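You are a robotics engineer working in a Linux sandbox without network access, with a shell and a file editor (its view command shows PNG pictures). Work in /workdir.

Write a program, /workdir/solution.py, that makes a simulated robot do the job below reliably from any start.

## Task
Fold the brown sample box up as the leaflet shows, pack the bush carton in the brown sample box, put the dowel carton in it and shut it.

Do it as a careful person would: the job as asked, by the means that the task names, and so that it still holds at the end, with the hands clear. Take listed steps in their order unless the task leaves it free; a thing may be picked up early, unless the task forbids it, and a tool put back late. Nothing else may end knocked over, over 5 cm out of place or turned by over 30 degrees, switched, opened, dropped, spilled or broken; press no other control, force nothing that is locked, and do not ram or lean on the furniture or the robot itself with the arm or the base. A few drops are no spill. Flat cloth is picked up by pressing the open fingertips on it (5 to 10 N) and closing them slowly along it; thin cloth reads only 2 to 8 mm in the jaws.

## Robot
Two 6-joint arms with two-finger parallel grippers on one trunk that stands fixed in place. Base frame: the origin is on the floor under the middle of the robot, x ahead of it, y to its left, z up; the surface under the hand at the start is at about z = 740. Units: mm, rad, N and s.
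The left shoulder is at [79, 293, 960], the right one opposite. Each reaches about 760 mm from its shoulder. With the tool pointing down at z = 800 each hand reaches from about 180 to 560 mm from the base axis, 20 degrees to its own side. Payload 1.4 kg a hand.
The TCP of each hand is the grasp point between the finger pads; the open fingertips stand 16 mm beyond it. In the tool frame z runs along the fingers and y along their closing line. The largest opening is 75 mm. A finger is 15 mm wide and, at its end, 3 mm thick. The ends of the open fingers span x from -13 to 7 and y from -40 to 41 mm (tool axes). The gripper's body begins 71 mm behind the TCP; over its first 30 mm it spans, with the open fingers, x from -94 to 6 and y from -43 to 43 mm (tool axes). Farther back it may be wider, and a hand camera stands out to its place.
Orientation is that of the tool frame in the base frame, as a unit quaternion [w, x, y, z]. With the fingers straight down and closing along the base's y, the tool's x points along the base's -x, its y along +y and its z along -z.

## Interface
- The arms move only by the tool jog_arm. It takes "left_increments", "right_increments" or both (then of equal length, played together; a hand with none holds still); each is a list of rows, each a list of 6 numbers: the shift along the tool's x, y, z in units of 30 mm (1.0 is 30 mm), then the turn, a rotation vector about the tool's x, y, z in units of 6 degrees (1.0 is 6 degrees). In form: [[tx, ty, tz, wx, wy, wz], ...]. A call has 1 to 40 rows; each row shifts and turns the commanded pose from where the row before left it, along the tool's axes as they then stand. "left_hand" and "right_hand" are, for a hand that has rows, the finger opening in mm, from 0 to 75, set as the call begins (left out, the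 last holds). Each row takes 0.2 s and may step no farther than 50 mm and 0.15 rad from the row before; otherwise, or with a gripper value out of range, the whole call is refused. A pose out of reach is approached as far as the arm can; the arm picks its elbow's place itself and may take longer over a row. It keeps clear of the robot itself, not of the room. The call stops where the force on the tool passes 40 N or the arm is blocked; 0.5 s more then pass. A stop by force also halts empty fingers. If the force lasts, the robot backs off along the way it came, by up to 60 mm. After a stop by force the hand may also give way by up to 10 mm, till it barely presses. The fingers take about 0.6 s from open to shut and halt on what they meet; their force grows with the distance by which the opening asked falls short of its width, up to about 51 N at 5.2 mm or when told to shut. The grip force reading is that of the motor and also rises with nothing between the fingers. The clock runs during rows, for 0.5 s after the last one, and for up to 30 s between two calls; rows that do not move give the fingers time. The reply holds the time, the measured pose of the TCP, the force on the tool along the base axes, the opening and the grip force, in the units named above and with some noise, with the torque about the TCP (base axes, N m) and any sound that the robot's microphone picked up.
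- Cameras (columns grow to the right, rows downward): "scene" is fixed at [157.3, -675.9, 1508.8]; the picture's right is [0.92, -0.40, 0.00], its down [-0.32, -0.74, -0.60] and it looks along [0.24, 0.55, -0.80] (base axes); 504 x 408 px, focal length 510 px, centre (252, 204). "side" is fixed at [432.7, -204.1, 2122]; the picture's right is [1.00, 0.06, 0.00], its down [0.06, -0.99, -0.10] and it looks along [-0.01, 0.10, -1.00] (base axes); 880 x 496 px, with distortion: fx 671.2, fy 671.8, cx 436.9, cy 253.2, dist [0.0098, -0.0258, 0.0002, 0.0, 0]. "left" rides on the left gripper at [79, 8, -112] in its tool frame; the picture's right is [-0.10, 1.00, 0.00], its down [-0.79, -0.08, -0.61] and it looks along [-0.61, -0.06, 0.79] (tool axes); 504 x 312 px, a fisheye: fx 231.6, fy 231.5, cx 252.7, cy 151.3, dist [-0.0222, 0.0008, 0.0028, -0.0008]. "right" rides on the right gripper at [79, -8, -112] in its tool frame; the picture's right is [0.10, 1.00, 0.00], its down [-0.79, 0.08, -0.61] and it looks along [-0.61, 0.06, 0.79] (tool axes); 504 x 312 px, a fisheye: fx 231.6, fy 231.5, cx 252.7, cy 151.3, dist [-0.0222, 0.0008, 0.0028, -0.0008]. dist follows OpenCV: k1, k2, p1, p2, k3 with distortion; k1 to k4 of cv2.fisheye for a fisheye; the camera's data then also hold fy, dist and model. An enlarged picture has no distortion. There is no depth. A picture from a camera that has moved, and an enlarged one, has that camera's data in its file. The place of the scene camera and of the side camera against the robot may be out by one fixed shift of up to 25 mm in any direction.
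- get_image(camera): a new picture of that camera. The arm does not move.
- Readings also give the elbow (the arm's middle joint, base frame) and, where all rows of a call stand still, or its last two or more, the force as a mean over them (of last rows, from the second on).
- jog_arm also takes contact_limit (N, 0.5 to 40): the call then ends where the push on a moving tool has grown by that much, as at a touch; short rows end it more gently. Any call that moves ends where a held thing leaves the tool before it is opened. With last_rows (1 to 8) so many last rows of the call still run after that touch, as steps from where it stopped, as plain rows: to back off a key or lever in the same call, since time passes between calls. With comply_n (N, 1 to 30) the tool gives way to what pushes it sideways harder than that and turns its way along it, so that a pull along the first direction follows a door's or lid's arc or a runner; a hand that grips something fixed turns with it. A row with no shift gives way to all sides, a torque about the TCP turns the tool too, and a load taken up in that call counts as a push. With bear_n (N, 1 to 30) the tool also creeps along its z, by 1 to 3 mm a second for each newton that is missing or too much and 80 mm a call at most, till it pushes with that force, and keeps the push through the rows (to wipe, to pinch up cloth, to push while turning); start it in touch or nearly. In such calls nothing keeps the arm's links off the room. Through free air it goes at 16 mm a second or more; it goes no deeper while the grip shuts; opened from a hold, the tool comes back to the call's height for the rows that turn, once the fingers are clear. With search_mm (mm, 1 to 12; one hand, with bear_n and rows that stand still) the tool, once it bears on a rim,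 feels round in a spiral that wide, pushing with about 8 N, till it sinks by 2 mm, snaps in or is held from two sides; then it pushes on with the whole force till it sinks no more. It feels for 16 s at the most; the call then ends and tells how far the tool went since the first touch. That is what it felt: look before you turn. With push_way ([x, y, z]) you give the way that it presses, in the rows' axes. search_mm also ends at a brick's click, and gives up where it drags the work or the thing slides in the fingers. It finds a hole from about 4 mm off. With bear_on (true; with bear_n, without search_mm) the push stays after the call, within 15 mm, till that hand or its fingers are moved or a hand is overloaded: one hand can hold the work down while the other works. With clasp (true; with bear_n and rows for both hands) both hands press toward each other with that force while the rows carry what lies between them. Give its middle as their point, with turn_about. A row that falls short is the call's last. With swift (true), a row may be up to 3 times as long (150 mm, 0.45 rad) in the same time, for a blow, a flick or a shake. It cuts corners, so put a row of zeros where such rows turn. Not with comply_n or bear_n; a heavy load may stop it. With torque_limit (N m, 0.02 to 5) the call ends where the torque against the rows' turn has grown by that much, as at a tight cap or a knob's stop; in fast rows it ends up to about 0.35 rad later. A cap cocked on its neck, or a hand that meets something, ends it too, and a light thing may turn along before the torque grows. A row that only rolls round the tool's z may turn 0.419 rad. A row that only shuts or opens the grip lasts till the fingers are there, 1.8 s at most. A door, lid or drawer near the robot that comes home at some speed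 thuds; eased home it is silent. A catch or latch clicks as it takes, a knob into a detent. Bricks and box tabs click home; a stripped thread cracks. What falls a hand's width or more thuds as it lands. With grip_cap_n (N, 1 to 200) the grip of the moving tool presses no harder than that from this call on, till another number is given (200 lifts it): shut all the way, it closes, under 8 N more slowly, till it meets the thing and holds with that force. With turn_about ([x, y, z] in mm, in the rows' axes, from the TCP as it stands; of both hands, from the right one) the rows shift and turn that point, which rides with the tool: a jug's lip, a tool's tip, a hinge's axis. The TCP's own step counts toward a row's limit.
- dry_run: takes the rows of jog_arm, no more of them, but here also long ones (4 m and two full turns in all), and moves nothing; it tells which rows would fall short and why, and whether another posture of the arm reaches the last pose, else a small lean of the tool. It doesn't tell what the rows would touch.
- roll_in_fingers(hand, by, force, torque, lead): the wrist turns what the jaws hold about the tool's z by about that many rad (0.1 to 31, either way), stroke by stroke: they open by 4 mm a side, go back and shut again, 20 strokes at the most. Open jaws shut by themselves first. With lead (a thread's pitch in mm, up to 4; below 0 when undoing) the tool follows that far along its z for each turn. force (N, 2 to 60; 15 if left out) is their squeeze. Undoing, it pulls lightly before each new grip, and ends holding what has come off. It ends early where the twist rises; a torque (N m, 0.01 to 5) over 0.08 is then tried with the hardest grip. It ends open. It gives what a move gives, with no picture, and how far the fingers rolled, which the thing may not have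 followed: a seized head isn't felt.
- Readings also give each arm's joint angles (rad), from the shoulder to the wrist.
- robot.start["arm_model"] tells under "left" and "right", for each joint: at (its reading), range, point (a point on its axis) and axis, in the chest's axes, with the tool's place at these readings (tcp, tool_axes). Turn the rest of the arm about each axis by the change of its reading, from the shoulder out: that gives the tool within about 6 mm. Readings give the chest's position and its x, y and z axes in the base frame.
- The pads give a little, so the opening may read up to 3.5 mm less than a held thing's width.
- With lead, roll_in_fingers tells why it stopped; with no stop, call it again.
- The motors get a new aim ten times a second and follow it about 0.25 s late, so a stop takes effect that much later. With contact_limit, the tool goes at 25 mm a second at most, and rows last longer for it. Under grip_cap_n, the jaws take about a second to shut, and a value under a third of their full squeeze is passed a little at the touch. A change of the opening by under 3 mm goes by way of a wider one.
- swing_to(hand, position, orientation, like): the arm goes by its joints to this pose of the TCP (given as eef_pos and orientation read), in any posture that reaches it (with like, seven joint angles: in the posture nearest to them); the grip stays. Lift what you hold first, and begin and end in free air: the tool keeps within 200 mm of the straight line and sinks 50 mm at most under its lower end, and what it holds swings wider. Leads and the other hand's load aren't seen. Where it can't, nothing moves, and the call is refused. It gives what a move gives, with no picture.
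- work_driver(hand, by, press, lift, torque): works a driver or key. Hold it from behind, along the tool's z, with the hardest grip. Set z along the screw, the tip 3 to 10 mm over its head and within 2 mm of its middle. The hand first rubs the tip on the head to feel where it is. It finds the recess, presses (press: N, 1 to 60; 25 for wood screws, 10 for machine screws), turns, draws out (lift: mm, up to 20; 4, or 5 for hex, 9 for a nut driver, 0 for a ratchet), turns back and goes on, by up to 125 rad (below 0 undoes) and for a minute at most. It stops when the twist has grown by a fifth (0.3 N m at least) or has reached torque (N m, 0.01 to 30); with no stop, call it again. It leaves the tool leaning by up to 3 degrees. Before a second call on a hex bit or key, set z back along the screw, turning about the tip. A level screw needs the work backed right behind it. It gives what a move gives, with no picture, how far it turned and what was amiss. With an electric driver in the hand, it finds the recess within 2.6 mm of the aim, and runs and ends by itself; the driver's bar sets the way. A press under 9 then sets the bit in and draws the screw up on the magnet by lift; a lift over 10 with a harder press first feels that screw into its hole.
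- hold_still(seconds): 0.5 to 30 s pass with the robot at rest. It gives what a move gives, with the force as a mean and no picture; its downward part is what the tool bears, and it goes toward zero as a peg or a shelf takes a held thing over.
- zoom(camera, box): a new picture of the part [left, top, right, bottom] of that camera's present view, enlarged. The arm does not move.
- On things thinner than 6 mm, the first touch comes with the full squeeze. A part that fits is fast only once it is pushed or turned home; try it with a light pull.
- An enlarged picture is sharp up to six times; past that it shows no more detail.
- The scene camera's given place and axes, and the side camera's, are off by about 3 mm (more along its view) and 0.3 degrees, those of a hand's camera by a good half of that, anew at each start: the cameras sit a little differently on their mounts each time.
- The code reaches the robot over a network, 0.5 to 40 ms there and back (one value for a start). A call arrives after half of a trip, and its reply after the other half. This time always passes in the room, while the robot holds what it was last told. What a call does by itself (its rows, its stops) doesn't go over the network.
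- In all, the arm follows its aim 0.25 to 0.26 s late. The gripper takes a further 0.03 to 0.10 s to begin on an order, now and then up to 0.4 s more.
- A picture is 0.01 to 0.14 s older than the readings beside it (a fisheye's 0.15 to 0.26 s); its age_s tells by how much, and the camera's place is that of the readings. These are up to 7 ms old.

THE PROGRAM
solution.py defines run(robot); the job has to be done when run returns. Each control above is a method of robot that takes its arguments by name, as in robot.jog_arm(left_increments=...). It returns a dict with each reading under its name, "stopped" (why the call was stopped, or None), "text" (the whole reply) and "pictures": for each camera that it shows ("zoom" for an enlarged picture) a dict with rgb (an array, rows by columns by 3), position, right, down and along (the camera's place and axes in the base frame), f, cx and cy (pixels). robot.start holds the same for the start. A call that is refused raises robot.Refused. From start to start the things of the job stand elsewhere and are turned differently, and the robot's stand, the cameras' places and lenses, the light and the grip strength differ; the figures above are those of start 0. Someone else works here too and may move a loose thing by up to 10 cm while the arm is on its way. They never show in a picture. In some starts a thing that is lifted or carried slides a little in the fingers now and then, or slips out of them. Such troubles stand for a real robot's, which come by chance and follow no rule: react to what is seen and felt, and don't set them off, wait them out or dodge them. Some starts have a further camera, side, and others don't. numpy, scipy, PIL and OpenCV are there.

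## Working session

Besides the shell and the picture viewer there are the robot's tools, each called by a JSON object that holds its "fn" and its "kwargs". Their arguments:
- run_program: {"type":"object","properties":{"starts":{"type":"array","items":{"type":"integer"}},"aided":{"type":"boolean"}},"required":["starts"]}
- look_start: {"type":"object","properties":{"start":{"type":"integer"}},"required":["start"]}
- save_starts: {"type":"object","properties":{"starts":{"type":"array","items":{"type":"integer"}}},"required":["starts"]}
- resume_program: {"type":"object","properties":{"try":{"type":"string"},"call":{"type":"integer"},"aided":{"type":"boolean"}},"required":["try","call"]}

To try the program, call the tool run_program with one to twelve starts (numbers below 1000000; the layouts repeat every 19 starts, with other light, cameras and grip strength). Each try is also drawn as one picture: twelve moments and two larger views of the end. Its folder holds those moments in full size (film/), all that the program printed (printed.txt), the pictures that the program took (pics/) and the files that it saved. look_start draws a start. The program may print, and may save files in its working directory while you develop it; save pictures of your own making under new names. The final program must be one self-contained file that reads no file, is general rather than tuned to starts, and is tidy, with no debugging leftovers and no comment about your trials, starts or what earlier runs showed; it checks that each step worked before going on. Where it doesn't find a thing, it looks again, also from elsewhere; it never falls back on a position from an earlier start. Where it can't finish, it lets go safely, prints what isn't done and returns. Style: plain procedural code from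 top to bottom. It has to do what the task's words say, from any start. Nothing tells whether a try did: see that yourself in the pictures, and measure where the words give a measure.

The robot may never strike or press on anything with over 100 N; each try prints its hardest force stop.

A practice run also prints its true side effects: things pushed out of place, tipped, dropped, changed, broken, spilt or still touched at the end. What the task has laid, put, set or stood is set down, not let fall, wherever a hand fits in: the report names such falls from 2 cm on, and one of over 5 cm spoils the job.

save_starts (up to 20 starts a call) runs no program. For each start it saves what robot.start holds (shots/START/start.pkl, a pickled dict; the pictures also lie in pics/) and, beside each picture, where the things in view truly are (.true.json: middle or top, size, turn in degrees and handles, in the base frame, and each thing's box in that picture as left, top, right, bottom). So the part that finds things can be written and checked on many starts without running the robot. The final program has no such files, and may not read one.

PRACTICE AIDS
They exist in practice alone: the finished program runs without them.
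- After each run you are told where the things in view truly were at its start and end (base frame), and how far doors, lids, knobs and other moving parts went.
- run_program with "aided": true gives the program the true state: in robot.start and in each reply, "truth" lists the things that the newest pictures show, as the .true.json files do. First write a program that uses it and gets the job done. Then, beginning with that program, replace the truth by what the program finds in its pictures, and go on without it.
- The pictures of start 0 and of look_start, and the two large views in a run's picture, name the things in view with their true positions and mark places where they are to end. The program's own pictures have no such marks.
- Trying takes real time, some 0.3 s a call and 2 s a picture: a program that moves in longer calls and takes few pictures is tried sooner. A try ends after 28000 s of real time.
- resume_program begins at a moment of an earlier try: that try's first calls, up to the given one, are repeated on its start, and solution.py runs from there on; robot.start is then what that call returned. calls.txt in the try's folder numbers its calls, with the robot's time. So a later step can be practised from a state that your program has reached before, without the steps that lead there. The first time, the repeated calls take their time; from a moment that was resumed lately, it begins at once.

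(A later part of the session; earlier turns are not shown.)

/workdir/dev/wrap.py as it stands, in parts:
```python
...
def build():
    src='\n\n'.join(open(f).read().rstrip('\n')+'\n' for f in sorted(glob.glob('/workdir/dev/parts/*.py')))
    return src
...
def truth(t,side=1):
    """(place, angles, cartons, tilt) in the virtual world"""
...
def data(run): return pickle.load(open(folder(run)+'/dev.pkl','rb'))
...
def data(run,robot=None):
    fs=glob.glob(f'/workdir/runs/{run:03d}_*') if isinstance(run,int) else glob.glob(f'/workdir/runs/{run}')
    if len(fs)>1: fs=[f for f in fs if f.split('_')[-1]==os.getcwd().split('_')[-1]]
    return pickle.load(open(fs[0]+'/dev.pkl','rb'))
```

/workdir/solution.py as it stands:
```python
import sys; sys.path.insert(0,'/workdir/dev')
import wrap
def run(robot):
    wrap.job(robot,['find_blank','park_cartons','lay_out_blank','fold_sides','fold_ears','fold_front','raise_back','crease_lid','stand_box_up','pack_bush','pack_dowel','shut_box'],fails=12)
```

{"fn": "run_program", "kwargs": {"starts": [188,100], "aided": true}}

```text
start 188: the program ran to its end; ended at 1627 s after 935 calls; force stops 4, the hardest at 40 N; side effects: none; picture: runs/101_start188/film.png
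truly, at the start (base frame, mm): brown sample box middle [346.0, -152.0, 741.0], turned -156.0 degrees; bush carton middle [570.0, 213.0, 748.0], turned -19.0 degrees; brown sample box inside top [346.0, -153.0, 743.0], turned -156.0 degrees; dowel carton middle [610.0, 92.0, 748.0], turned -178.0 degrees; brown sample box back wall middle [388.0, -247.0, 741.0], turned to -0.0 degrees (shut 90.0, open 0.0); brown sample box left side middle [455.0, -103.0, 741.0], turned to -0.0 degrees (shut 90.0, open 0.0); brown sample box front wall middle [303.0, -56.0, 741.0], turned to -0.0 degrees (shut 90.0, open 0.0); brown sample box right side middle [237.0, -200.0, 741.0], turned to -0.0 degrees (shut 90.0, open 0.0); brown sample box left back ear middle [496.0, -197.0, 741.0], turned to 0.0 degrees (shut 90.0, open 0.0); brown sample box right back ear middle [279.0, -294.0, 741.0], turned to 0.0 degrees (shut 90.0, open 0.0); brown sample box wall top middle [291.0, -28.0, 741.0], turned to -0.0 degrees (shut 90.0, open 0.0); brown sample box left front ear middle [413.0, -9.0, 741.0], turned to -0.0 degrees (shut 90.0, open 0.0); brown sample box right front ear middle [195.0, -106.0, 741.0], turned to -0.0 degrees (shut 90.0, open 0.0); brown sample box lid middle [428.0, -337.0, 741.0], turned to 0.0 degrees (shut 90.0, open 0.0); brown sample box inner wall middle [279.0, 0.0, 741.0], turned to -0.0 degrees (shut 90.0, open 0.0); brown sample box left lid wing middle [528.0, -297.0, 741.0], turned to 0.0 degrees (shut 90.0, open 0.0)
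truly, at the end (base frame, mm): brown sample box middle [380.0, -19.0, 741.0], turned 178.0 degrees; bush carton middle [414.0, -20.0, 751.0], turned -92.0 degrees; brown sample box inside top [380.0, -20.0, 743.0], turned 178.0 degrees; dowel carton middle [344.0, -16.0, 751.0], turned 87.0 degrees; brown sample box wall top middle [383.0, 55.0, 797.0], turned to 79.5 degrees (shut 90.0, open 0.0); brown sample box front wall middle [384.0, 58.0, 769.0], turned to 89.6 degrees (shut 90.0, open 0.0); brown sample box inner wall middle [383.0, 51.0, 771.0], turned to 99.6 degrees (shut 90.0, open 0.0); brown sample box lid flap middle [383.0, 47.0, 767.0], turned to 86.3 degrees (shut 90.0, open 0.0); brown sample box right front ear middle [321.0, 57.0, 769.0], turned to 89.6 degrees (shut 90.0, open 0.0); brown sample box left front ear middle [446.0, 52.0, 769.0], turned to 89.6 degrees (shut 90.0, open 0.0); brown sample box lid middle [380.0, -25.0, 793.0], turned to 93.7 degrees (shut 90.0, open 0.0); brown sample box right lid wing middle [293.0, -18.0, 772.0], turned to 89.5 degrees (shut 90.0, open 0.0); brown sample box right side middle [289.0, -15.0, 769.0], turned to 89.6 degrees (shut 90.0, open 0.0); brown sample box left lid wing middle [468.0, -26.0, 772.0], turned to 88.1 degrees (shut 90.0, open 0.0); brown sample box left side middle [472.0, -22.0, 769.0], turned to 89.6 degrees (shut 90.0, open 0.0); brown sample box back wall middle [377.0, -96.0, 769.0], turned to 88.9 degrees (shut 90.0, open 0.0)
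truly, parts that move: brown sample box back wall turns from 90 (shut) to 0 (open) degrees: -0 at the start, -1.9 to 90.5 on the way, 88.9 at the end; brown sample box left side turns from 90 (shut) to 0 (open) degrees: -0 at the start, -0 to 142.4 on the way, 89.6 at the end; brown sample box front wall turns from 90 (shut) to 0 (open) degrees: -0 at the start, -1.3 to 93.1 on the way, 89.6 at the end; brown sample box right side turns from 90 (shut) to 0 (open) degrees: -0 at the start, -0 to 135.4 on the way, 89.6 at the end; brown sample box left back ear turns from 90 (shut) to 0 (open) degrees: 0 at the start, -13.2 to 153.8 on the way, 89.5 at the end; brown sample box right back ear turns from 90 (shut) to 0 (open) degrees: 0 at the start, -2.3 to 150 on the way, 89.5 at the end; brown sample box wall top turns from 90 (shut) to 0 (open) degrees: -0 at the start, -0.7 to 80.8 on the way, 79.5 at the end; brown sample box left front ear turns from 90 (shut) to 0 (open) degrees: -0 at the start, -13 to 136.9 on the way, 89.6 at the end
== find_blank True call 12 t8 [ 346 -152  204]
== park_cartons True call 41 t53 [ 346 -152  204]
== lay_out_blank True call 71 t93 [328 -55 185]
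== fold_sides True call 217 t344 [410 -31 175]
  [224] ['rest', 'travel'] stopped in row 1 (right hand): the force on the tool passed its limit at 40 N (the readings are from after the stop); the commanded pose is now the measured one
overlook: stopped in row 1 (right hand): the force on the tool passed its limit at 40 N (the readings are from after the stop); the commanded pose is now the measured one
  [226] ['attempt', 'retreat'] stopped in row 3 (right hand): the force on the tool passed its limit at 40 N (the readings are from after the stop); the commanded pose is now the measured one
could not draw back: stopped in row 3 (right hand): the force on the tool passed its limit at 40 N (the readings are from after the stop); the commanded pose is now the measured one
  [227] ['attempt', 'retreat'] stopped in row 5 (right hand): the force on the tool passed its limit at 40 N (the readings are from after the stop); the commanded pose is now the measured one
could not draw back: stopped in row 5 (right hand): the force on the tool passed its limit at 40 N (the readings are from after the stop); the commanded pose is now the measured one
== fold_ears True call 341 t586 [365 -34 176]
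  [399] ['roll_front', 'lock_front'] heard: click, click
== fold_front True call 406 t756 [365 -34 176]
== raise_back True call 436 t838 [369 -31 176]
  [702] ['attempt', 'bend'] stopped in row 1 (right hand): the force on the tool passed its limit at 40 N (the readings are from after the stop); the commanded pose is now the measured one
bend: stopped in row 1 (right hand): the force on the tool passed its limit at 40 N (the readings are from after the stop); the commanded pose is now the measured one
== crease_lid True call 836 t1445 [380 -16 177]
== stand_box_up True call 859 t1508 [380 -13 178]
== pack_bush True call 888 t1545 [380 -13 178]
== pack_dowel True call 903 t1565 [380 -13 178]
== shut_box True call 935 t1627 [380 -19 178]
wall 1307 near side:90 far side:90 near front ear:90 far front ear:90 front:90 top:80 inner:100 back:89 lid:94 near wing:90 far wing:88 flap:86

start 100: the program ran to its end; ended at 1429 s after 839 calls; force stops 1, the hardest at 40 N; side effects: none; picture: runs/101_start100/film.png
truly, at the start (base frame, mm): brown sample box middle [363.0, -188.0, 741.0], turned 159.0 degrees; bush carton middle [588.0, 42.0, 748.0], turned -2.0 degrees; brown sample box inside top [362.0, -189.0, 743.0], turned 159.0 degrees; dowel carton middle [428.0, -23.0, 751.0], turned -98.0 degrees; brown sample box right side middle [251.0, -146.0, 741.0], turned to -0.0 degrees (shut 90.0, open 0.0); brown sample box right front ear middle [287.0, -50.0, 741.0], turned to -0.0 degrees (shut 90.0, open 0.0); brown sample box right back ear middle [215.0, -242.0, 741.0], turned to 0.0 degrees (shut 90.0, open 0.0); brown sample box back wall middle [326.0, -285.0, 741.0], turned to -0.0 degrees (shut 90.0, open 0.0); brown sample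 box front wall middle [399.0, -90.0, 741.0], turned to -0.0 degrees (shut 90.0, open 0.0); brown sample box inner wall middle [421.0, -33.0, 741.0], turned to -0.0 degrees (shut 90.0, open 0.0); brown sample box wall top middle [410.0, -61.0, 741.0], turned to -0.0 degrees (shut 90.0, open 0.0); brown sample box right lid wing middle [189.0, -343.0, 741.0], turned to 0.0 degrees (shut 90.0, open 0.0); brown sample box lid middle [291.0, -378.0, 741.0], turned to 0.0 degrees (shut 90.0, open 0.0); brown sample box left side middle [474.0, -230.0, 741.0], turned to 0.0 degrees (shut 90.0, open 0.0); brown sample box left back ear middle [438.0, -326.0, 741.0], turned to 0.0 degrees (shut 90.0, open 0.0); brown sample box left front ear middle [510.0, -134.0, 741.0], turned to -0.0 degrees (shut 90.0, open 0.0)
truly, at the end (base frame, mm): brown sample box middle [377.0, -19.0, 741.0], turned 177.0 degrees; bush carton middle [412.0, -19.0, 751.0], turned -93.0 degrees; brown sample box inside top [377.0, -21.0, 743.0], turned 177.0 degrees; dowel carton middle [341.0, -14.0, 751.0], turned -93.0 degrees; brown sample box wall top middle [380.0, 54.0, 797.0], turned to 80.9 degrees (shut 90.0, open 0.0); brown sample box front wall middle [381.0, 58.0, 769.0], turned to 89.6 degrees (shut 90.0, open 0.0); brown sample box inner wall middle [380.0, 51.0, 770.0], turned to 98.3 degrees (shut 90.0, open 0.0); brown sample box lid flap middle [380.0, 47.0, 767.0], turned to 87.3 degrees (shut 90.0, open 0.0); brown sample box left front ear middle [443.0, 51.0, 769.0], turned to 89.6 degrees (shut 90.0, open 0.0); brown sample box right front ear middle [318.0, 58.0, 769.0], turned to 89.6 degrees (shut 90.0, open 0.0); brown sample box lid middle [376.0, -24.0, 793.0],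 turned to 92.8 degrees (shut 90.0, open 0.0); brown sample box right lid wing middle [290.0, -17.0, 772.0], turned to 91.1 degrees (shut 90.0, open 0.0); brown sample box left lid wing middle [464.0, -26.0, 772.0], turned to 88.1 degrees (shut 90.0, open 0.0); brown sample box left side middle [468.0, -24.0, 769.0], turned to 89.6 degrees (shut 90.0, open 0.0); brown sample box right side middle [285.0, -14.0, 769.0], turned to 89.5 degrees (shut 90.0, open 0.0); brown sample box back wall middle [373.0, -96.0, 769.0], turned to 89.8 degrees (shut 90.0, open 0.0)
truly, parts that move: brown sample box right side turns from 90 (shut) to 0 (open) degrees: -0 at the start, -0 to 139.4 on the way, 89.5 at the end; brown sample box right front ear turns from 90 (shut) to 0 (open) degrees: -0 at the start, -6.7 to 137.8 on the way, 89.6 at the end; brown sample box right back ear turns from 90 (shut) to 0 (open) degrees: 0 at the start, -6.8 to 152.2 on the way, 89.6 at the end; brown sample box back wall turns from 90 (shut) to 0 (open) degrees: -0 at the start, -1.4 to 90.5 on the way, 89.8 at the end; brown sample box front wall turns from 90 (shut) to 0 (open) degrees: -0 at the start, -1.8 to 91 on the way, 89.6 at the end; brown sample box inner wall turns from 90 (shut) to 0 (open) degrees: -0 at the start, -0 to 122.8 on the way, 98.3 at the end; brown sample box wall top turns from 90 (shut) to 0 (open) degrees: -0 at the start, -3.8 to 83 on the way, 80.9 at the end; brown sample box right lid wing turns from 90 (shut) to 0 (open) degrees: 0 at the start, 0 to 154.3 on the way, 91.1 at the end
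== find_blank True call 12 t8 [ 363 -188  159]
== park_cartons True call 41 t54 [ 363 -188  159]
== lay_out_blank True call 71 t98 [346 -53 176]
== fold_sides True call 219 t330 [396 -27 176]
== fold_ears True call 367 t599 [373 -27 175]
  [398] ['roll_front', 'lock_front'] heard: click, click
== fold_front True call 405 t692 [373 -26 176]
== raise_back True call 435 t776 [376 -24 176]
  [577] ['attempt', 'lift'] stopped in row 2 (right hand): the force on the tool passed its limit at 40 N (the readings are from after the stop); the commanded pose is now the measured one
lift: stopped in row 2 (right hand): the force on the tool passed its limit at 40 N (the readings are from after the stop); the commanded pose is now the measured one
== crease_lid True call 746 t1258 [375 -15 178]
== stand_box_up True call 769 t1320 [376 -14 177]
== pack_bush True call 792 t1348 [376 -14 177]
== pack_dowel True call 807 t1368 [376 -14 177]
== shut_box True call 839 t1429 [377 -19 177]
wall 1134 near side:90 far side:90 near front ear:90 far front ear:90 front:90 top:81 inner:98 back:90 lid:93 near wing:91 far wing:88 flap:87
```

```bash
cd /workdir; cp dev/keep/solution_099.py solution.py; for f in runs/101_*/notes.txt; do echo -n "$(basename $(dirname $f)): "; grep -o "look . .* fwing [0-9]*/[0-9]*" $f | awk '{print $NF}' | uniq | tr '\n' ' ' | cut -c1-120; echo -n " || "; grep -o "look . .* nwing [0-9]*/[0-9]*" $f | awk '{print $NF}' | uniq | tr '\n' ' '| cut -c1-120; done; cd dev; python3 - <<'EOF'
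import wrap,numpy as np
d=wrap.data('101_start188')
for e in d['log']:
    if 216<=e['n']<=232 and e['name']!='get_image':
        r=e['r'];p,a,c,t=wrap.truth(r.get('truth'),1)
        print(e['n'],'/'.join(e['stack'][-5:-1]),r['right_eef_pos'],np.round(r['right_orientation'],2),r['right_force'],r['right_joint angles'] if 'right_joint angles' in r else '',r['right_width'],r['left_eef_pos'],None if p is None else p.round())
EOF
sed -n '371,446p' ../solution.py
```

```text
101_start100: 8/7 26/26 39/41 86/85 87/86 
 || 13/16 12/18 33/34 47/47 46/47 79/78 93/92 
101_start188: 0/0 1/0 8/8 9/8 29/26 43/41 83/81 87/85 89/87 
 || 13/14 26/26 45/44 43/43 42/43 81/80 91/90 
216 attempt/glance/travel/move [326.7, -40.3, 845.3] [-0.04 -0.68  0.73 -0.09] [-0.9, -2.7, -0.1] [0.911, 0.714, 0.0, 1.442, 1.093, 1.74, -0.581] 74.9 [281.7, 322.9, 931.0] [410. -31. 175.]
218 pinch_side/rest/travel/move [326.7, -40.2, 845.4] [-0.04 -0.68  0.73 -0.09] [-1.1, -2.2, 0.0] [0.911, 0.714, 0.0, 1.442, 1.093, 1.74, -0.581] 74.9 [281.6, 322.6, 931.0] [410. -31. 175.]
219 carry/pinch_side/travel/move [515.0, 14.9, 853.5] [ 0.14 -0.67  0.72  0.09] [-6.1, -2.8, -0.8] [0.599, 1.243, 0.0, 0.365, 1.271, 1.349, -0.873] 52.1 [281.6, 322.6, 931.0] [411. -30. 174.]
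220 attempt/carry/pinch_side/move [487.3, -3.3, 773.4] [ 0.07 -0.67  0.73  0.1 ] [4.5, 2.7, 2.1] [0.6, 1.237, 0.0, 0.684, 1.105, 1.351, -0.869] 51.8 [281.6, 322.6, 931.0] [415. -29. 175.]
221 bring_to/attempt/carry/pinch_side [500.1, 6.4, 787.7] [ 0.11 -0.67  0.73  0.1 ] [-2.6, -1.2, -0.5] [0.599, 1.199, 0.0, 0.703, 1.045, 1.342, -0.873] 0.0 [281.6, 322.6, 931.0] [421. -27. 175.]
222 bring_to/attempt/carry/pinch_side [500.1, 6.5, 787.8] [ 0.11 -0.67  0.73  0.1 ] [-3.3, -0.8, -0.2] [0.599, 1.199, 0.0, 0.703, 1.045, 1.342, -0.873] 0.0 [281.6, 322.6, 930.9] [421. -27. 175.]
223 attempt/carry/pinch_side/move [517.9, 18.6, 839.3] [ 0.15 -0.67  0.72  0.09] [-21.1, -14.0, -7.0] [0.599, 1.241, 0.0, 0.426, 1.203, 1.342, -0.873] 0.0 [281.6, 322.6, 930.9] [421. -27. 175.]
224 overlook/rest/travel/move [518.5, 17.8, 820.3] [ 0.15 -0.67  0.72  0.09] [3.4, 3.6, -1.0] [0.599, 1.237, 0.0, 0.51, 1.131, 1.344, -0.874] 0.0 [281.6, 322.8, 930.9] [421. -27. 175.]
225 bring_to/attempt/retreat/move [510.8, 12.5, 817.8] [ 0.13 -0.67  0.72  0.1 ] [-10.6, -5.5, -3.4] [0.599, 1.223, 0.0, 0.541, 1.147, 1.344, -0.874] 0.0 [281.4, 351.8, 930.6] [421. -27. 175.]
226 bring_to/attempt/retreat/move [505.6, 3.1, 817.5] [ 0.11 -0.67  0.73  0.1 ] [-9.7, -6.2, -1.6] [0.588, 1.22, 0.0, 0.546, 1.183, 1.34, -0.883] 0.0 [281.5, 351.7, 930.5] [421. -27. 175.]
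227 bring_to/attempt/retreat/move [516.7, 9.2, 827.0] [ 0.14 -0.67  0.72  0.1 ] [5.2, 3.6, -0.3] [0.586, 1.22, 0.0, 0.515, 1.162, 1.34, -0.883] 0.0 [281.5, 351.6, 930.5] [421. -27. 175.]
228 drag/slide/travel/move [382.8, -246.6, 839.0] [ 0.16 -0.66  0.73 -0.11] [-2.3, 0.6, 0.9] [0.325, 0.133, 0.0, 2.342, 0.295, 1.642, -1.155] 0.0 [413.9, 91.9, 813.7] [421. -27. 175.]
229 attempt/drag/slide/move [371.7, -247.6, 767.9] [ 0.14 -0.66  0.73 -0.1 ] [-1.0, 0.7, 11.0] [0.326, 0.347, 0.0, 2.452, -0.003, 1.632, -1.154] 0.0 [410.3, 91.0, 758.9] [421. -27. 175.]
230 attempt/drag/slide/move [329.6, -250.2, 768.1] [ 0.15 -0.66  0.73 -0.1 ] [3.9, 1.2, 7.9] [0.37, 0.237, 0.0, 2.63, -0.075, 1.641, -1.122] 0.0 [353.5, 86.7, 758.8] [382. -32. 176.]
231 attempt/drag/slide/move [330.6, -250.6, 768.5] [ 0.15 -0.66  0.72 -0.1 ] [2.2, 0.5, 6.8] [0.372, 0.236, 0.0, 2.63, -0.077, 1.646, -1.126] 0.0 [352.9, 87.9, 758.4] [382. -32. 176.]
232 attempt/drag/slide/move [330.4, -250.7, 768.2] [ 0.15 -0.66  0.73 -0.1 ] [2.6, -0.4, 9.2] [0.372, 0.236, 0.0, 2.632, -0.08, 1.648, -1.124] 0.0 [352.8, 87.9, 758.4] [382. -32. 176.]
def off_shoulder(hand, T):
    """The pose, shifted outward as far as the camera needs to swing past the arm's own shoulder."""
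    outward = (apply(T, CAMERA) - S.arm[hand].points[0]) * (1, 1, 0)
    return pose(p=outward * max(0, 115 / np.linalg.norm(outward) - 1)) @ T


def travel(goals, grip=None, still=0):
    """Through free air by the joints, never under the straight line's height, with the grip cap lifted."""
    paths = {}
    for hand, goal in goals.items():
        q0, z0 = S.joints[hand], S.goal[hand][0][2, 3]
        q1, miss = solve(hand, goal, solve(hand, goal, q0)[0])
        if miss > 1:
            q1 = solve(hand, goal, solve(hand, goal, S.arm[hand].at)[0])[0]
        n = int(np.ceil(abs(q1 - q0).max() / 0.12))
        poses = [(true_pose(hand, q0 + (q1 - q0) * k / n), z0 + (goal[2, 3] - z0) * k / n) for k in range(1, n)]
        paths[hand] = [off_shoulder(hand, raised(T, max(0, z - T[2, 3]))) for T, z in poses] + [goal]
    move(paths, grip, FULL_GRIP if grip else None, step=45, turn=8.2, still=still)
    for hand in goals:
        settle(hand)


def homeward(hand, point):
    """The azimuth from this point to the hand's shoulder."""
    d = S.arm[hand].points[0] - point
    return np.degrees(np.arctan2(d[1], d[0]))


def span(hand, point):
    return np.linalg.norm((S.arm[hand].points[0] - point)[:2])


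def leaning(hand, point, lean, twist=0):
    """Fingertips on this point, the hand leaning toward its shoulder."""
    return at(facing(homeward(hand, point), -lean) @ spin(z=-twist), point)


def spheres(hand, q):
    """Centres and radii of spheres round the gripper's body, its camera and the arm."""
    T, points, _ = forward(hand, q)
    body = [(x, y, -86, 16) for x in (-79, -56, -32, -9) for y in (-28, 0, 28)]
    body += [(-45, 0, z, 32) for z in (-125, -145, -165)] + [(*CAMERA, 22)]
    body = np.array(body + [(x, 0, -123, 10) for x in range(0, 70, 15)], float)
    links = np.r_[np.linspace(points[4], points[3], 4), np.linspace(points[3], points[2], 9)]
    return np.r_[apply(T, body[:, :3]), links], np.r_[body[:, 3], [42] * 4, [34] * 9]


def margin(hand, path, alone=False):
    """About how many mm there are to spare on these waypoints: to joint limits, robot, table and other hand.
    A joint whose zero is off meets its stop before its reading gets to the limit."""
    arm, q, zeros, spare = S.arm[hand], S.joints[hand], S.error[hand][:6], []
    low, high = arm.low - np.minimum(zeros, 0), arm.high - np.maximum(zeros, 0)
    others, their_radii = spheres(OTHER[hand], S.joints[OTHER[hand]])
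    for T, wrench in waypoints(path):
        q, miss = solve(hand, T, solve(hand, T, q)[0])
        if miss > 1:
            return -100 - miss
        sent = q + give(hand, q, wrench)
        centres, radii = spheres(hand, sent)
        beside_trunk = abs(centres[:, 2] - 830) < 40 + radii
        spare += [200 * min(*(np.minimum(q, sent) - low), *(high - np.maximum(q, sent))) - 10,
                  np.min((centres[:, 0] - radii)[beside_trunk], initial=999) - 190]
        centres, radii = spheres(hand, q)
        spare.append((centres[:, 2] - radii).min() - TABLE + 5)
        if not alone:
            spare.append((np.linalg.norm(centres[:, None] - others, axis=2) - radii[:, None] - their_radii).min() - 28)
    return min(spare)


def choose(hand, path, options, enough=8, alone=False):
    """The first of the options whose path(*option) has enough margin, else the best; and that margin."""
    tried = []
    for option in options:
        tried.append((margin(hand, path(*option), alone), option))
        if tried[-1][0] >= enough:
            break
```

```bash
cd /workdir/dev; python3 -c "import wrap;open('/workdir/solution.py','w').write(wrap.build())"; cd ..; python3 -m py_compile solution.py && awk 'length>120' solution.py | wc -l; diff dev/keep/solution_099.py solution.py; cp solution.py dev/keep/solution_102.py; cp -r dev/parts dev/keep/parts_102
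```

```text
0
1118,1120c1118,1122
<         by_side = sides and moved or S.angles['inner']
<         moved = attempt(carry, station, sides, tipped) if by_side else attempt(drag, station, lead)
<         attempt(overlook, *(() if moved else SIDES))
---
>         if sides and moved or S.angles['inner']:
>             moved = bool(sides) and attempt(carry, station, sides, tipped)
>         else:
>             moved = attempt(drag, station, lead)
>         attempt(overlook, *(() if moved or S.angles['front'] > 60 else SIDES))
1562,1564c1564,1567
<     """The wings and the flap are creased against the table, with the box tipped onto its raised back wall."""
<     return (raise_panel('far wing', FRONT_STATION, 86.5, 60, 85) and bring_to(NEAR_WING_STATION, tipped=True)
<             and raise_panel('near wing', NEAR_WING_STATION, 86.5, 46, 85) and bring_to(LID_STATION, 20, 5, True)
---
>     """The wings and the flap are creased against the table, with the box tipped onto its raised back wall.
>     A wing must stand nearly square, or it comes down on the side wall's rim."""
>     return (raise_panel('far wing', FRONT_STATION, 88, 60, 87) and bring_to(NEAR_WING_STATION, tipped=True)
>             and raise_panel('near wing', NEAR_WING_STATION, 87, 46, 86) and bring_to(LID_STATION, 20, 5, True)
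```

{"fn": "run_program", "kwargs": {"starts": [207,147,149,151,152,154,155,156,157,158,159,160]}}

```text
start 207: the program ran to its end; ended at 1389 s after 784 calls; force stops 0; side effects: none; picture: runs/102_start207/film.png
truly, at the start (base frame, mm): brown sample box middle [346.0, -152.0, 741.0], turned -156.0 degrees; bush carton middle [570.0, 213.0, 748.0], turned -19.0 degrees; brown sample box inside top [346.0, -153.0, 743.0], turned -156.0 degrees; dowel carton middle [610.0, 92.0, 748.0], turned -178.0 degrees; brown sample box right side middle [237.0, -200.0, 741.0], turned to -0.0 degrees (shut 90.0, open 0.0); brown sample box front wall middle [303.0, -56.0, 741.0], turned to -0.0 degrees (shut 90.0, open 0.0); brown sample box right front ear middle [195.0, -106.0, 741.0], turned to -0.0 degrees (shut 90.0, open 0.0); brown sample box wall top middle [291.0, -28.0, 741.0], turned to -0.0 degrees (shut 90.0, open 0.0); brown sample box back wall middle [388.0, -247.0, 741.0], turned to -0.0 degrees (shut 90.0, open 0.0); brown sample box right back ear middle [279.0, -294.0, 741.0], turned to 0.0 degrees (shut 90.0, open 0.0); brown sample box inner wall middle [279.0, 0.0, 741.0], turned to -0.0 degrees (shut 90.0, open 0.0); brown sample box left side middle [455.0, -103.0, 741.0], turned to -0.0 degrees (shut 90.0, open 0.0); brown sample box left front ear middle [413.0, -9.0, 741.0], turned to -0.0 degrees (shut 90.0, open 0.0); brown sample box left back ear middle [496.0, -197.0, 741.0], turned to 0.0 degrees (shut 90.0, open 0.0); brown sample box lid middle [428.0, -337.0, 741.0], turned to 0.0 degrees (shut 90.0, open 0.0); brown sample box right lid wing middle [331.0, -384.0, 741.0], turned to 0.0 degrees (shut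 90.0, open 0.0)
truly, at the end (base frame, mm): brown sample box middle [379.0, -20.0, 741.0], turned 178.0 degrees; bush carton middle [413.0, -19.0, 751.0], turned -92.0 degrees; brown sample box inside top [379.0, -21.0, 743.0], turned 178.0 degrees; dowel carton middle [343.0, -18.0, 751.0], turned 87.0 degrees; brown sample box right front ear middle [320.0, 56.0, 769.0], turned to 89.6 degrees (shut 90.0, open 0.0); brown sample box wall top middle [382.0, 54.0, 797.0], turned to 78.8 degrees (shut 90.0, open 0.0); brown sample box front wall middle [382.0, 57.0, 769.0], turned to 89.6 degrees (shut 90.0, open 0.0); brown sample box inner wall middle [382.0, 50.0, 771.0], turned to 100.3 degrees (shut 90.0, open 0.0); brown sample box lid flap middle [382.0, 46.0, 767.0], turned to 87.2 degrees (shut 90.0, open 0.0); brown sample box left front ear middle [445.0, 51.0, 769.0], turned to 89.6 degrees (shut 90.0, open 0.0); brown sample box right back ear middle [314.0, -91.0, 769.0], turned to 89.6 degrees (shut 90.0, open 0.0); brown sample box back wall middle [377.0, -96.0, 769.0], turned to 89.7 degrees (shut 90.0, open 0.0); brown sample box right side middle [288.0, -16.0, 769.0], turned to 89.5 degrees (shut 90.0, open 0.0); brown sample box right lid wing middle [293.0, -19.0, 772.0], turned to 90.7 degrees (shut 90.0, open 0.0); brown sample box lid middle [379.0, -25.0, 793.0], turned to 92.9 degrees (shut 90.0, open 0.0); brown sample box left back ear middle [439.0, -95.0, 769.0], turned to 89.6 degrees (shut 90.0, open 0.0)
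truly, parts that move: brown sample box right side turns from 90 (shut) to 0 (open) degrees: -0 at the start, -0 to 139.6 on the way, 89.5 at the end; brown sample box front wall turns from 90 (shut) to 0 (open) degrees: -0 at the start, -1 to 90.7 on the way, 89.6 at the end; brown sample box right front ear turns from 90 (shut) to 0 (open) degrees: -0 at the start, -6.9 to 137.1 on the way, 89.6 at the end; brown sample box wall top turns from 90 (shut) to 0 (open) degrees: -0 at the start, -0.5 to 81.4 on the way, 78.8 at the end; brown sample box back wall turns from 90 (shut) to 0 (open) degrees: -0 at the start, -1.5 to 90.5 on the way, 89.7 at the end; brown sample box right back ear turns from 90 (shut) to 0 (open) degrees: 0 at the start, -7.1 to 152.5 on the way, 89.6 at the end; brown sample box inner wall turns from 90 (shut) to 0 (open) degrees: -0 at the start, -0 to 124.5 on the way, 100.3 at the end; brown sample box left side turns from 90 (shut) to 0 (open) degrees: -0 at the start, -0 to 141.8 on the way, 89.6 at the end
lift: stopped in row 4 (right hand): the arm was blocked (hand on something outside); the commanded pose is now the measured one
The box is folded, packed and shut.

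start 147: the program ran to its end; ended at 1407 s after 808 calls; force stops 1, the hardest at 40 N; side effects: none; picture: runs/102_start147/film.png
truly, at the start (base frame, mm): brown sample box middle [411.0, -92.0, 741.0], turned -162.0 degrees; bush carton middle [638.0, 313.0, 748.0], turned -8.0 degrees; brown sample box inside top [412.0, -94.0, 743.0], turned -162.0 degrees; dowel carton middle [485.0, 258.0, 748.0], turned 49.0 degrees; brown sample box right side middle [298.0, -130.0, 741.0], turned to -0.0 degrees (shut 90.0, open 0.0); brown sample box right back ear middle [330.0, -227.0, 741.0], turned to 0.0 degrees (shut 90.0, open 0.0); brown sample box right front ear middle [266.0, -32.0, 741.0], turned to -0.0 degrees (shut 90.0, open 0.0); brown sample box back wall middle [444.0, -191.0, 741.0], turned to -0.0 degrees (shut 90.0, open 0.0); brown sample box front wall middle [378.0, 7.0, 741.0], turned to -0.0 degrees (shut 90.0, open 0.0); brown sample box wall top middle [369.0, 36.0, 741.0], turned to -0.0 degrees (shut 90.0, open 0.0); brown sample box inner wall middle [359.0, 65.0, 741.0], turned to -0.0 degrees (shut 90.0, open 0.0); brown sample box right lid wing middle [374.0, -322.0, 741.0], turned to 0.0 degrees (shut 90.0, open 0.0); brown sample box left side middle [524.0, -55.0, 741.0], turned to -0.0 degrees (shut 90.0, open 0.0); brown sample box lid middle [475.0, -285.0, 741.0], turned to 0.0 degrees (shut 90.0, open 0.0); brown sample box left back ear middle [556.0, -152.0, 741.0], turned to 0.0 degrees (shut 90.0, open 0.0); brown sample box left front ear middle [492.0, 42.0, 741.0], turned to -0.0 degrees (shut 90.0, open 0.0)
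truly, at the end (base frame, mm): brown sample box middle [378.0, -17.0, 741.0], turned 178.0 degrees; bush carton middle [412.0, -15.0, 751.0], turned -93.0 degrees; brown sample box inside top [378.0, -18.0, 743.0], turned 178.0 degrees; dowel carton middle [342.0, -11.0, 751.0], turned -93.0 degrees; brown sample box right front ear middle [318.0, 59.0, 769.0], turned to 89.6 degrees (shut 90.0, open 0.0); brown sample box wall top middle [381.0, 57.0, 797.0], turned to 78.6 degrees (shut 90.0, open 0.0); brown sample box front wall middle [381.0, 60.0, 769.0], turned to 89.6 degrees (shut 90.0, open 0.0); brown sample box inner wall middle [381.0, 53.0, 771.0], turned to 100.5 degrees (shut 90.0, open 0.0); brown sample box lid flap middle [380.0, 49.0, 767.0], turned to 87.4 degrees (shut 90.0, open 0.0); brown sample box left front ear middle [443.0, 54.0, 769.0], turned to 89.6 degrees (shut 90.0, open 0.0); brown sample box right back ear middle [312.0, -87.0, 769.0], turned to 89.6 degrees (shut 90.0, open 0.0); brown sample box right side middle [286.0, -13.0, 769.0], turned to 89.5 degrees (shut 90.0, open 0.0); brown sample box back wall middle [374.0, -93.0, 769.0], turned to 89.9 degrees (shut 90.0, open 0.0); brown sample box right lid wing middle [292.0, -16.0, 772.0], turned to 92.6 degrees (shut 90.0, open 0.0); brown sample box lid middle [377.0, -22.0, 793.0], turned to 92.7 degrees (shut 90.0, open 0.0); brown sample box left back ear middle [437.0, -92.0, 769.0], turned to 90.3 degrees (shut 90.0, open 0.0)
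truly, parts that move: brown sample box right side turns from 90 (shut) to 0 (open) degrees: -0 at the start, -0 to 137.8 on the way, 89.5 at the end; brown sample box right back ear turns from 90 (shut) to 0 (open) degrees: 0 at the start, -4.6 to 152.2 on the way, 89.6 at the end; brown sample box right front ear turns from 90 (shut) to 0 (open) degrees: -0 at the start, -4.5 to 137.4 on the way, 89.6 at the end; brown sample box back wall turns from 90 (shut) to 0 (open) degrees: -0 at the start, -1.4 to 90.5 on the way, 89.9 at the end; brown sample box front wall turns from 90 (shut) to 0 (open) degrees: -0 at the start, -2.7 to 90.7 on the way, 89.6 at the end; brown sample box wall top turns from 90 (shut) to 0 (open) degrees: -0 at the start, -4.9 to 80.8 on the way, 78.6 at the end; brown sample box inner wall turns from 90 (shut) to 0 (open) degrees: -0 at the start, -0.1 to 124.2 on the way, 100.5 at the end; brown sample box right lid wing turns from 90 (shut) to 0 (open) degrees: 0 at the start, 0 to 156.5 on the way, 92.6 at the end
lift: stopped in row 4 (right hand): the arm was blocked (hand on something outside); the commanded pose is now the measured one
lift: stopped in row 3 (right hand): the force on the tool passed its limit at 40 N (the readings are from after the stop); the commanded pose is now the measured one
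The box is folded, packed and shut.

start 149: the program ran to its end; ended at 1354 s after 785 calls; force stops 0; side effects: none; picture: runs/102_start149/film.png
truly, at the start (base frame, mm): brown sample box middle [335.0, -211.0, 741.0], turned 158.0 degrees; bush carton middle [443.0, 118.0, 748.0], turned -102.0 degrees; brown sample box inside top [335.0, -212.0, 743.0], turned 158.0 degrees; dowel carton middle [605.0, 48.0, 748.0], turned 36.0 degrees; brown sample box left side middle [445.0, -256.0, 741.0], turned to -0.0 degrees (shut 90.0, open 0.0); brown sample box back wall middle [295.0, -307.0, 741.0], turned to -0.0 degrees (shut 90.0, open 0.0); brown sample box left back ear middle [406.0, -351.0, 741.0], turned to 0.0 degrees (shut 90.0, open 0.0); brown sample box front wall middle [375.0, -114.0, 741.0], turned to -0.0 degrees (shut 90.0, open 0.0); brown sample box left front ear middle [484.0, -162.0, 741.0], turned to -0.0 degrees (shut 90.0, open 0.0); brown sample box wall top middle [387.0, -86.0, 741.0], turned to -0.0 degrees (shut 90.0, open 0.0); brown sample box right side middle [225.0, -165.0, 741.0], turned to -0.0 degrees (shut 90.0, open 0.0); brown sample box right back ear middle [186.0, -260.0, 741.0], turned to 0.0 degrees (shut 90.0, open 0.0); brown sample box inner wall middle [398.0, -58.0, 741.0], turned to -0.0 degrees (shut 90.0, open 0.0); brown sample box lid middle [257.0, -399.0, 741.0], turned to 0.0 degrees (shut 90.0, open 0.0); brown sample box right front ear middle [264.0, -71.0, 741.0], turned to -0.0 degrees (shut 90.0, open 0.0); brown sample box left lid wing middle [356.0, -443.0, 741.0], turned to 0.0 degrees (shut 90.0, open 0.0)
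truly, at the end (base frame, mm): brown sample box middle [380.0, -8.0, 741.0], turned 178.0 degrees; bush carton middle [413.0, -8.0, 751.0], turned 87.0 degrees; brown sample box inside top [380.0, -10.0, 743.0], turned 178.0 degrees; dowel carton middle [345.0, -4.0, 751.0], turned -93.0 degrees; brown sample box right front ear middle [321.0, 68.0, 769.0], turned to 89.6 degrees (shut 90.0, open 0.0); brown sample box wall top middle [383.0, 65.0, 797.0], turned to 78.3 degrees (shut 90.0, open 0.0); brown sample box front wall middle [383.0, 68.0, 769.0], turned to 89.6 degrees (shut 90.0, open 0.0); brown sample box inner wall middle [383.0, 61.0, 771.0], turned to 100.8 degrees (shut 90.0, open 0.0); brown sample box left front ear middle [445.0, 62.0, 769.0], turned to 89.6 degrees (shut 90.0, open 0.0); brown sample box right back ear middle [314.0, -79.0, 769.0], turned to 89.6 degrees (shut 90.0, open 0.0); brown sample box right side middle [288.0, -5.0, 769.0], turned to 89.5 degrees (shut 90.0, open 0.0); brown sample box right lid wing middle [293.0, -8.0, 772.0], turned to 90.9 degrees (shut 90.0, open 0.0); brown sample box back wall middle [376.0, -85.0, 769.0], turned to 89.8 degrees (shut 90.0, open 0.0); brown sample box lid middle [379.0, -14.0, 793.0], turned to 92.8 degrees (shut 90.0, open 0.0); brown sample box left back ear middle [439.0, -84.0, 769.0], turned to 90.1 degrees (shut 90.0, open 0.0); box leaflet middle [664.0, -295.0, 873.0], turned -94.0 degrees
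truly, parts that move: brown sample box left side turns from 90 (shut) to 0 (open) degrees: -0 at the start, -0 to 142.6 on the way, 89.6 at the end; brown sample box back wall turns from 90 (shut) to 0 (open) degrees: -0 at the start, -1.4 to 90.5 on the way, 89.8 at the end; brown sample box left back ear turns from 90 (shut) to 0 (open) degrees: 0 at the start, -13.5 to 152.6 on the way, 90.1 at the end; brown sample box front wall turns from 90 (shut) to 0 (open) degrees: -0 at the start, -0.4 to 91 on the way, 89.6 at the end; brown sample box left front ear turns from 90 (shut) to 0 (open) degrees: -0 at the start, -13.3 to 137.6 on the way, 89.6 at the end; brown sample box wall top turns from 90 (shut) to 0 (open) degrees: -0 at the start, -0.5 to 80.4 on the way, 78.3 at the end; brown sample box right side turns from 90 (shut) to 0 (open) degrees: -0 at the start, -0 to 140.4 on the way, 89.5 at the end; brown sample box right back ear turns from 90 (shut) to 0 (open) degrees: 0 at the start, -8.9 to 150.5 on the way, 89.6 at the end
The box is folded, packed and shut.

start 151: the program ran to its end; ended at 1295 s after 729 calls; force stops 0; side effects: none; picture: runs/102_start151/film.png
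truly, at the start (base frame, mm): brown sample box middle [310.0, -222.0, 741.0], turned 174.0 degrees; bush carton middle [609.0, 148.0, 748.0], turned -31.0 degrees; brown sample box inside top [310.0, -224.0, 743.0], turned 174.0 degrees; dowel carton middle [449.0, 108.0, 748.0], turned 160.0 degrees; brown sample box back wall middle [300.0, -326.0, 741.0], turned to -0.0 degrees (shut 90.0, open 0.0); brown sample box left side middle [429.0, -234.0, 741.0], turned to -0.0 degrees (shut 90.0, open 0.0); brown sample box front wall middle [320.0, -119.0, 741.0], turned to -0.0 degrees (shut 90.0, open 0.0); brown sample box right side middle [192.0, -211.0, 741.0], turned to -0.0 degrees (shut 90.0, open 0.0); brown sample box left back ear middle [419.0, -336.0, 741.0], turned to 0.0 degrees (shut 90.0, open 0.0); brown sample box wall top middle [323.0, -88.0, 741.0], turned to -0.0 degrees (shut 90.0, open 0.0); brown sample box left front ear middle [439.0, -132.0, 741.0], turned to -0.0 degrees (shut 90.0, open 0.0); brown sample box right back ear middle [182.0, -313.0, 741.0], turned to 0.0 degrees (shut 90.0, open 0.0); brown sample box right front ear middle [202.0, -109.0, 741.0], turned to -0.0 degrees (shut 90.0, open 0.0); brown sample box inner wall middle [326.0, -58.0, 741.0], turned to -0.0 degrees (shut 90.0, open 0.0); brown sample box lid middle [291.0, -425.0, 741.0], turned to 0.0 degrees (shut 90.0, open 0.0); brown sample box left lid wing middle [398.0, -439.0, 741.0], turned to 0.0 degrees (shut 90.0, open 0.0)
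truly, at the end (base frame, mm): brown sample box middle [376.0, -16.0, 741.0], turned 177.0 degrees; bush carton middle [408.0, -17.0, 751.0], turned -93.0 degrees; brown sample box inside top [376.0, -17.0, 743.0], turned 177.0 degrees; dowel carton middle [340.0, -10.0, 751.0], turned 87.0 degrees; brown sample box right front ear middle [317.0, 61.0, 769.0], turned to 89.6 degrees (shut 90.0, open 0.0); brown sample box wall top middle [379.0, 58.0, 797.0], turned to 79.8 degrees (shut 90.0, open 0.0); brown sample box front wall middle [379.0, 61.0, 769.0], turned to 89.6 degrees (shut 90.0, open 0.0); brown sample box inner wall middle [379.0, 54.0, 771.0], turned to 99.4 degrees (shut 90.0, open 0.0); brown sample box lid flap middle [379.0, 50.0, 767.0], turned to 87.3 degrees (shut 90.0, open 0.0); brown sample box left front ear middle [442.0, 55.0, 769.0], turned to 89.6 degrees (shut 90.0, open 0.0); brown sample box right back ear middle [310.0, -86.0, 769.0], turned to 89.6 degrees (shut 90.0, open 0.0); brown sample box back wall middle [373.0, -92.0, 769.0], turned to 89.8 degrees (shut 90.0, open 0.0); brown sample box right side middle [284.0, -11.0, 769.0], turned to 89.5 degrees (shut 90.0, open 0.0); brown sample box right lid wing middle [290.0, -15.0, 772.0], turned to 91.5 degrees (shut 90.0, open 0.0); brown sample box lid middle [376.0, -21.0, 793.0], turned to 92.8 degrees (shut 90.0, open 0.0); brown sample box left back ear middle [435.0, -92.0, 769.0], turned to 89.9 degrees (shut 90.0, open 0.0)
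truly, parts that move: brown sample box back wall turns from 90 (shut) to 0 (open) degrees: -0 at the start, -1.4 to 90.5 on the way, 89.8 at the end; brown sample box left side turns from 90 (shut) to 0 (open) degrees: -0 at the start, -0 to 143 on the way, 89.6 at the end; brown sample box front wall turns from 90 (shut) to 0 (open) degrees: -0 at the start, -0.5 to 90.6 on the way, 89.6 at the end; brown sample box right side turns from 90 (shut) to 0 (open) degrees: -0 at the start, -0 to 140 on the way, 89.5 at the end; brown sample box left back ear turns from 90 (shut) to 0 (open) degrees: 0 at the start, -14.3 to 153.4 on the way, 89.9 at the end; brown sample box wall top turns from 90 (shut) to 0 (open) degrees: -0 at the start, -0.6 to 80.8 on the way, 79.8 at the end; brown sample box left front ear turns from 90 (shut) to 0 (open) degrees: -0 at the start, -14.2 to 138.9 on the way, 89.6 at the end; brown sample box right back ear turns from 90 (shut) to 0 (open) degrees: 0 at the start, -8.1 to 151.5 on the way, 89.6 at the end
The box is folded, packed and shut.

start 152: the program ran to its end; ended at 1412 s after 801 calls; force stops 0; side effects: none; picture: runs/102_start152/film.png
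truly, at the start (base frame, mm): brown sample box middle [389.0, -144.0, 741.0], turned -175.0 degrees; bush carton middle [468.0, 199.0, 748.0], turned 18.0 degrees; brown sample box inside top [389.0, -146.0, 743.0], turned -175.0 degrees; dowel carton middle [366.0, 298.0, 748.0], turned -1.0 degrees; brown sample box right side middle [270.0, -154.0, 741.0], turned to -0.0 degrees (shut 90.0, open 0.0); brown sample box right front ear middle [262.0, -52.0, 741.0], turned to -0.0 degrees (shut 90.0, open 0.0); brown sample box front wall middle [381.0, -40.0, 741.0], turned to -0.0 degrees (shut 90.0, open 0.0); brown sample box right back ear middle [279.0, -256.0, 741.0], turned to 0.0 degrees (shut 90.0, open 0.0); brown sample box back wall middle [398.0, -248.0, 741.0], turned to -0.0 degrees (shut 90.0, open 0.0); brown sample box wall top middle [378.0, -10.0, 741.0], turned to -0.0 degrees (shut 90.0, open 0.0); brown sample box inner wall middle [376.0, 21.0, 741.0], turned to -0.0 degrees (shut 90.0, open 0.0); brown sample box left side middle [508.0, -135.0, 741.0], turned to -0.0 degrees (shut 90.0, open 0.0); brown sample box left front ear middle [499.0, -32.0, 741.0], turned to -0.0 degrees (shut 90.0, open 0.0); brown sample box right lid wing middle [298.0, -359.0, 741.0], turned to 0.0 degrees (shut 90.0, open 0.0); brown sample box left back ear middle [516.0, -237.0, 741.0], turned to 0.0 degrees (shut 90.0, open 0.0); brown sample box lid middle [406.0, -347.0, 741.0], turned to 0.0 degrees (shut 90.0, open 0.0)
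truly, at the end (base frame, mm): brown sample box middle [379.0, -12.0, 741.0], turned 178.0 degrees; bush carton middle [411.0, -12.0, 751.0], turned -93.0 degrees; brown sample box inside top [379.0, -14.0, 743.0], turned 178.0 degrees; dowel carton middle [344.0, -7.0, 751.0], turned -92.0 degrees; brown sample box right front ear middle [320.0, 64.0, 769.0], turned to 89.6 degrees (shut 90.0, open 0.0); brown sample box wall top middle [382.0, 61.0, 797.0], turned to 78.3 degrees (shut 90.0, open 0.0); brown sample box front wall middle [383.0, 64.0, 769.0], turned to 89.6 degrees (shut 90.0, open 0.0); brown sample box inner wall middle [382.0, 57.0, 771.0], turned to 100.8 degrees (shut 90.0, open 0.0); brown sample box lid flap middle [382.0, 54.0, 767.0], turned to 87.0 degrees (shut 90.0, open 0.0); brown sample box left front ear middle [445.0, 58.0, 769.0], turned to 89.6 degrees (shut 90.0, open 0.0); brown sample box right back ear middle [314.0, -83.0, 769.0], turned to 89.6 degrees (shut 90.0, open 0.0); brown sample box right side middle [288.0, -8.0, 769.0], turned to 89.6 degrees (shut 90.0, open 0.0); brown sample box right lid wing middle [293.0, -12.0, 772.0], turned to 91.1 degrees (shut 90.0, open 0.0); brown sample box back wall middle [376.0, -89.0, 769.0], turned to 89.5 degrees (shut 90.0, open 0.0); brown sample box lid middle [379.0, -18.0, 793.0], turned to 93.1 degrees (shut 90.0, open 0.0); brown sample box left back ear middle [438.0, -88.0, 769.0], turned to 89.6 degrees (shut 90.0, open 0.0)
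truly, parts that move: brown sample box right side turns from 90 (shut) to 0 (open) degrees: -0 at the start, -0 to 140.3 on the way, 89.6 at the end; brown sample box right front ear turns from 90 (shut) to 0 (open) degrees: -0 at the start, -8.5 to 137.1 on the way, 89.6 at the end; brown sample box front wall turns from 90 (shut) to 0 (open) degrees: -0 at the start, -1.1 to 91.4 on the way, 89.6 at the end; brown sample box right back ear turns from 90 (shut) to 0 (open) degrees: 0 at the start, -8.7 to 150.5 on the way, 89.6 at the end; brown sample box back wall turns from 90 (shut) to 0 (open) degrees: -0 at the start, -1.5 to 90.5 on the way, 89.5 at the end; brown sample box wall top turns from 90 (shut) to 0 (open) degrees: -0 at the start, -0.3 to 80.8 on the way, 78.3 at the end; brown sample box inner wall turns from 90 (shut) to 0 (open) degrees: -0 at the start, -0 to 124.9 on the way, 100.8 at the end; brown sample box left side turns from 90 (shut) to 0 (open) degrees: -0 at the start, -0 to 142.6 on the way, 89.6 at the end
The box is folded, packed and shut.

start 154: the program ran to its end; ended at 1300 s after 726 calls; force stops 0; side effects: none; picture: runs/102_start154/film.png
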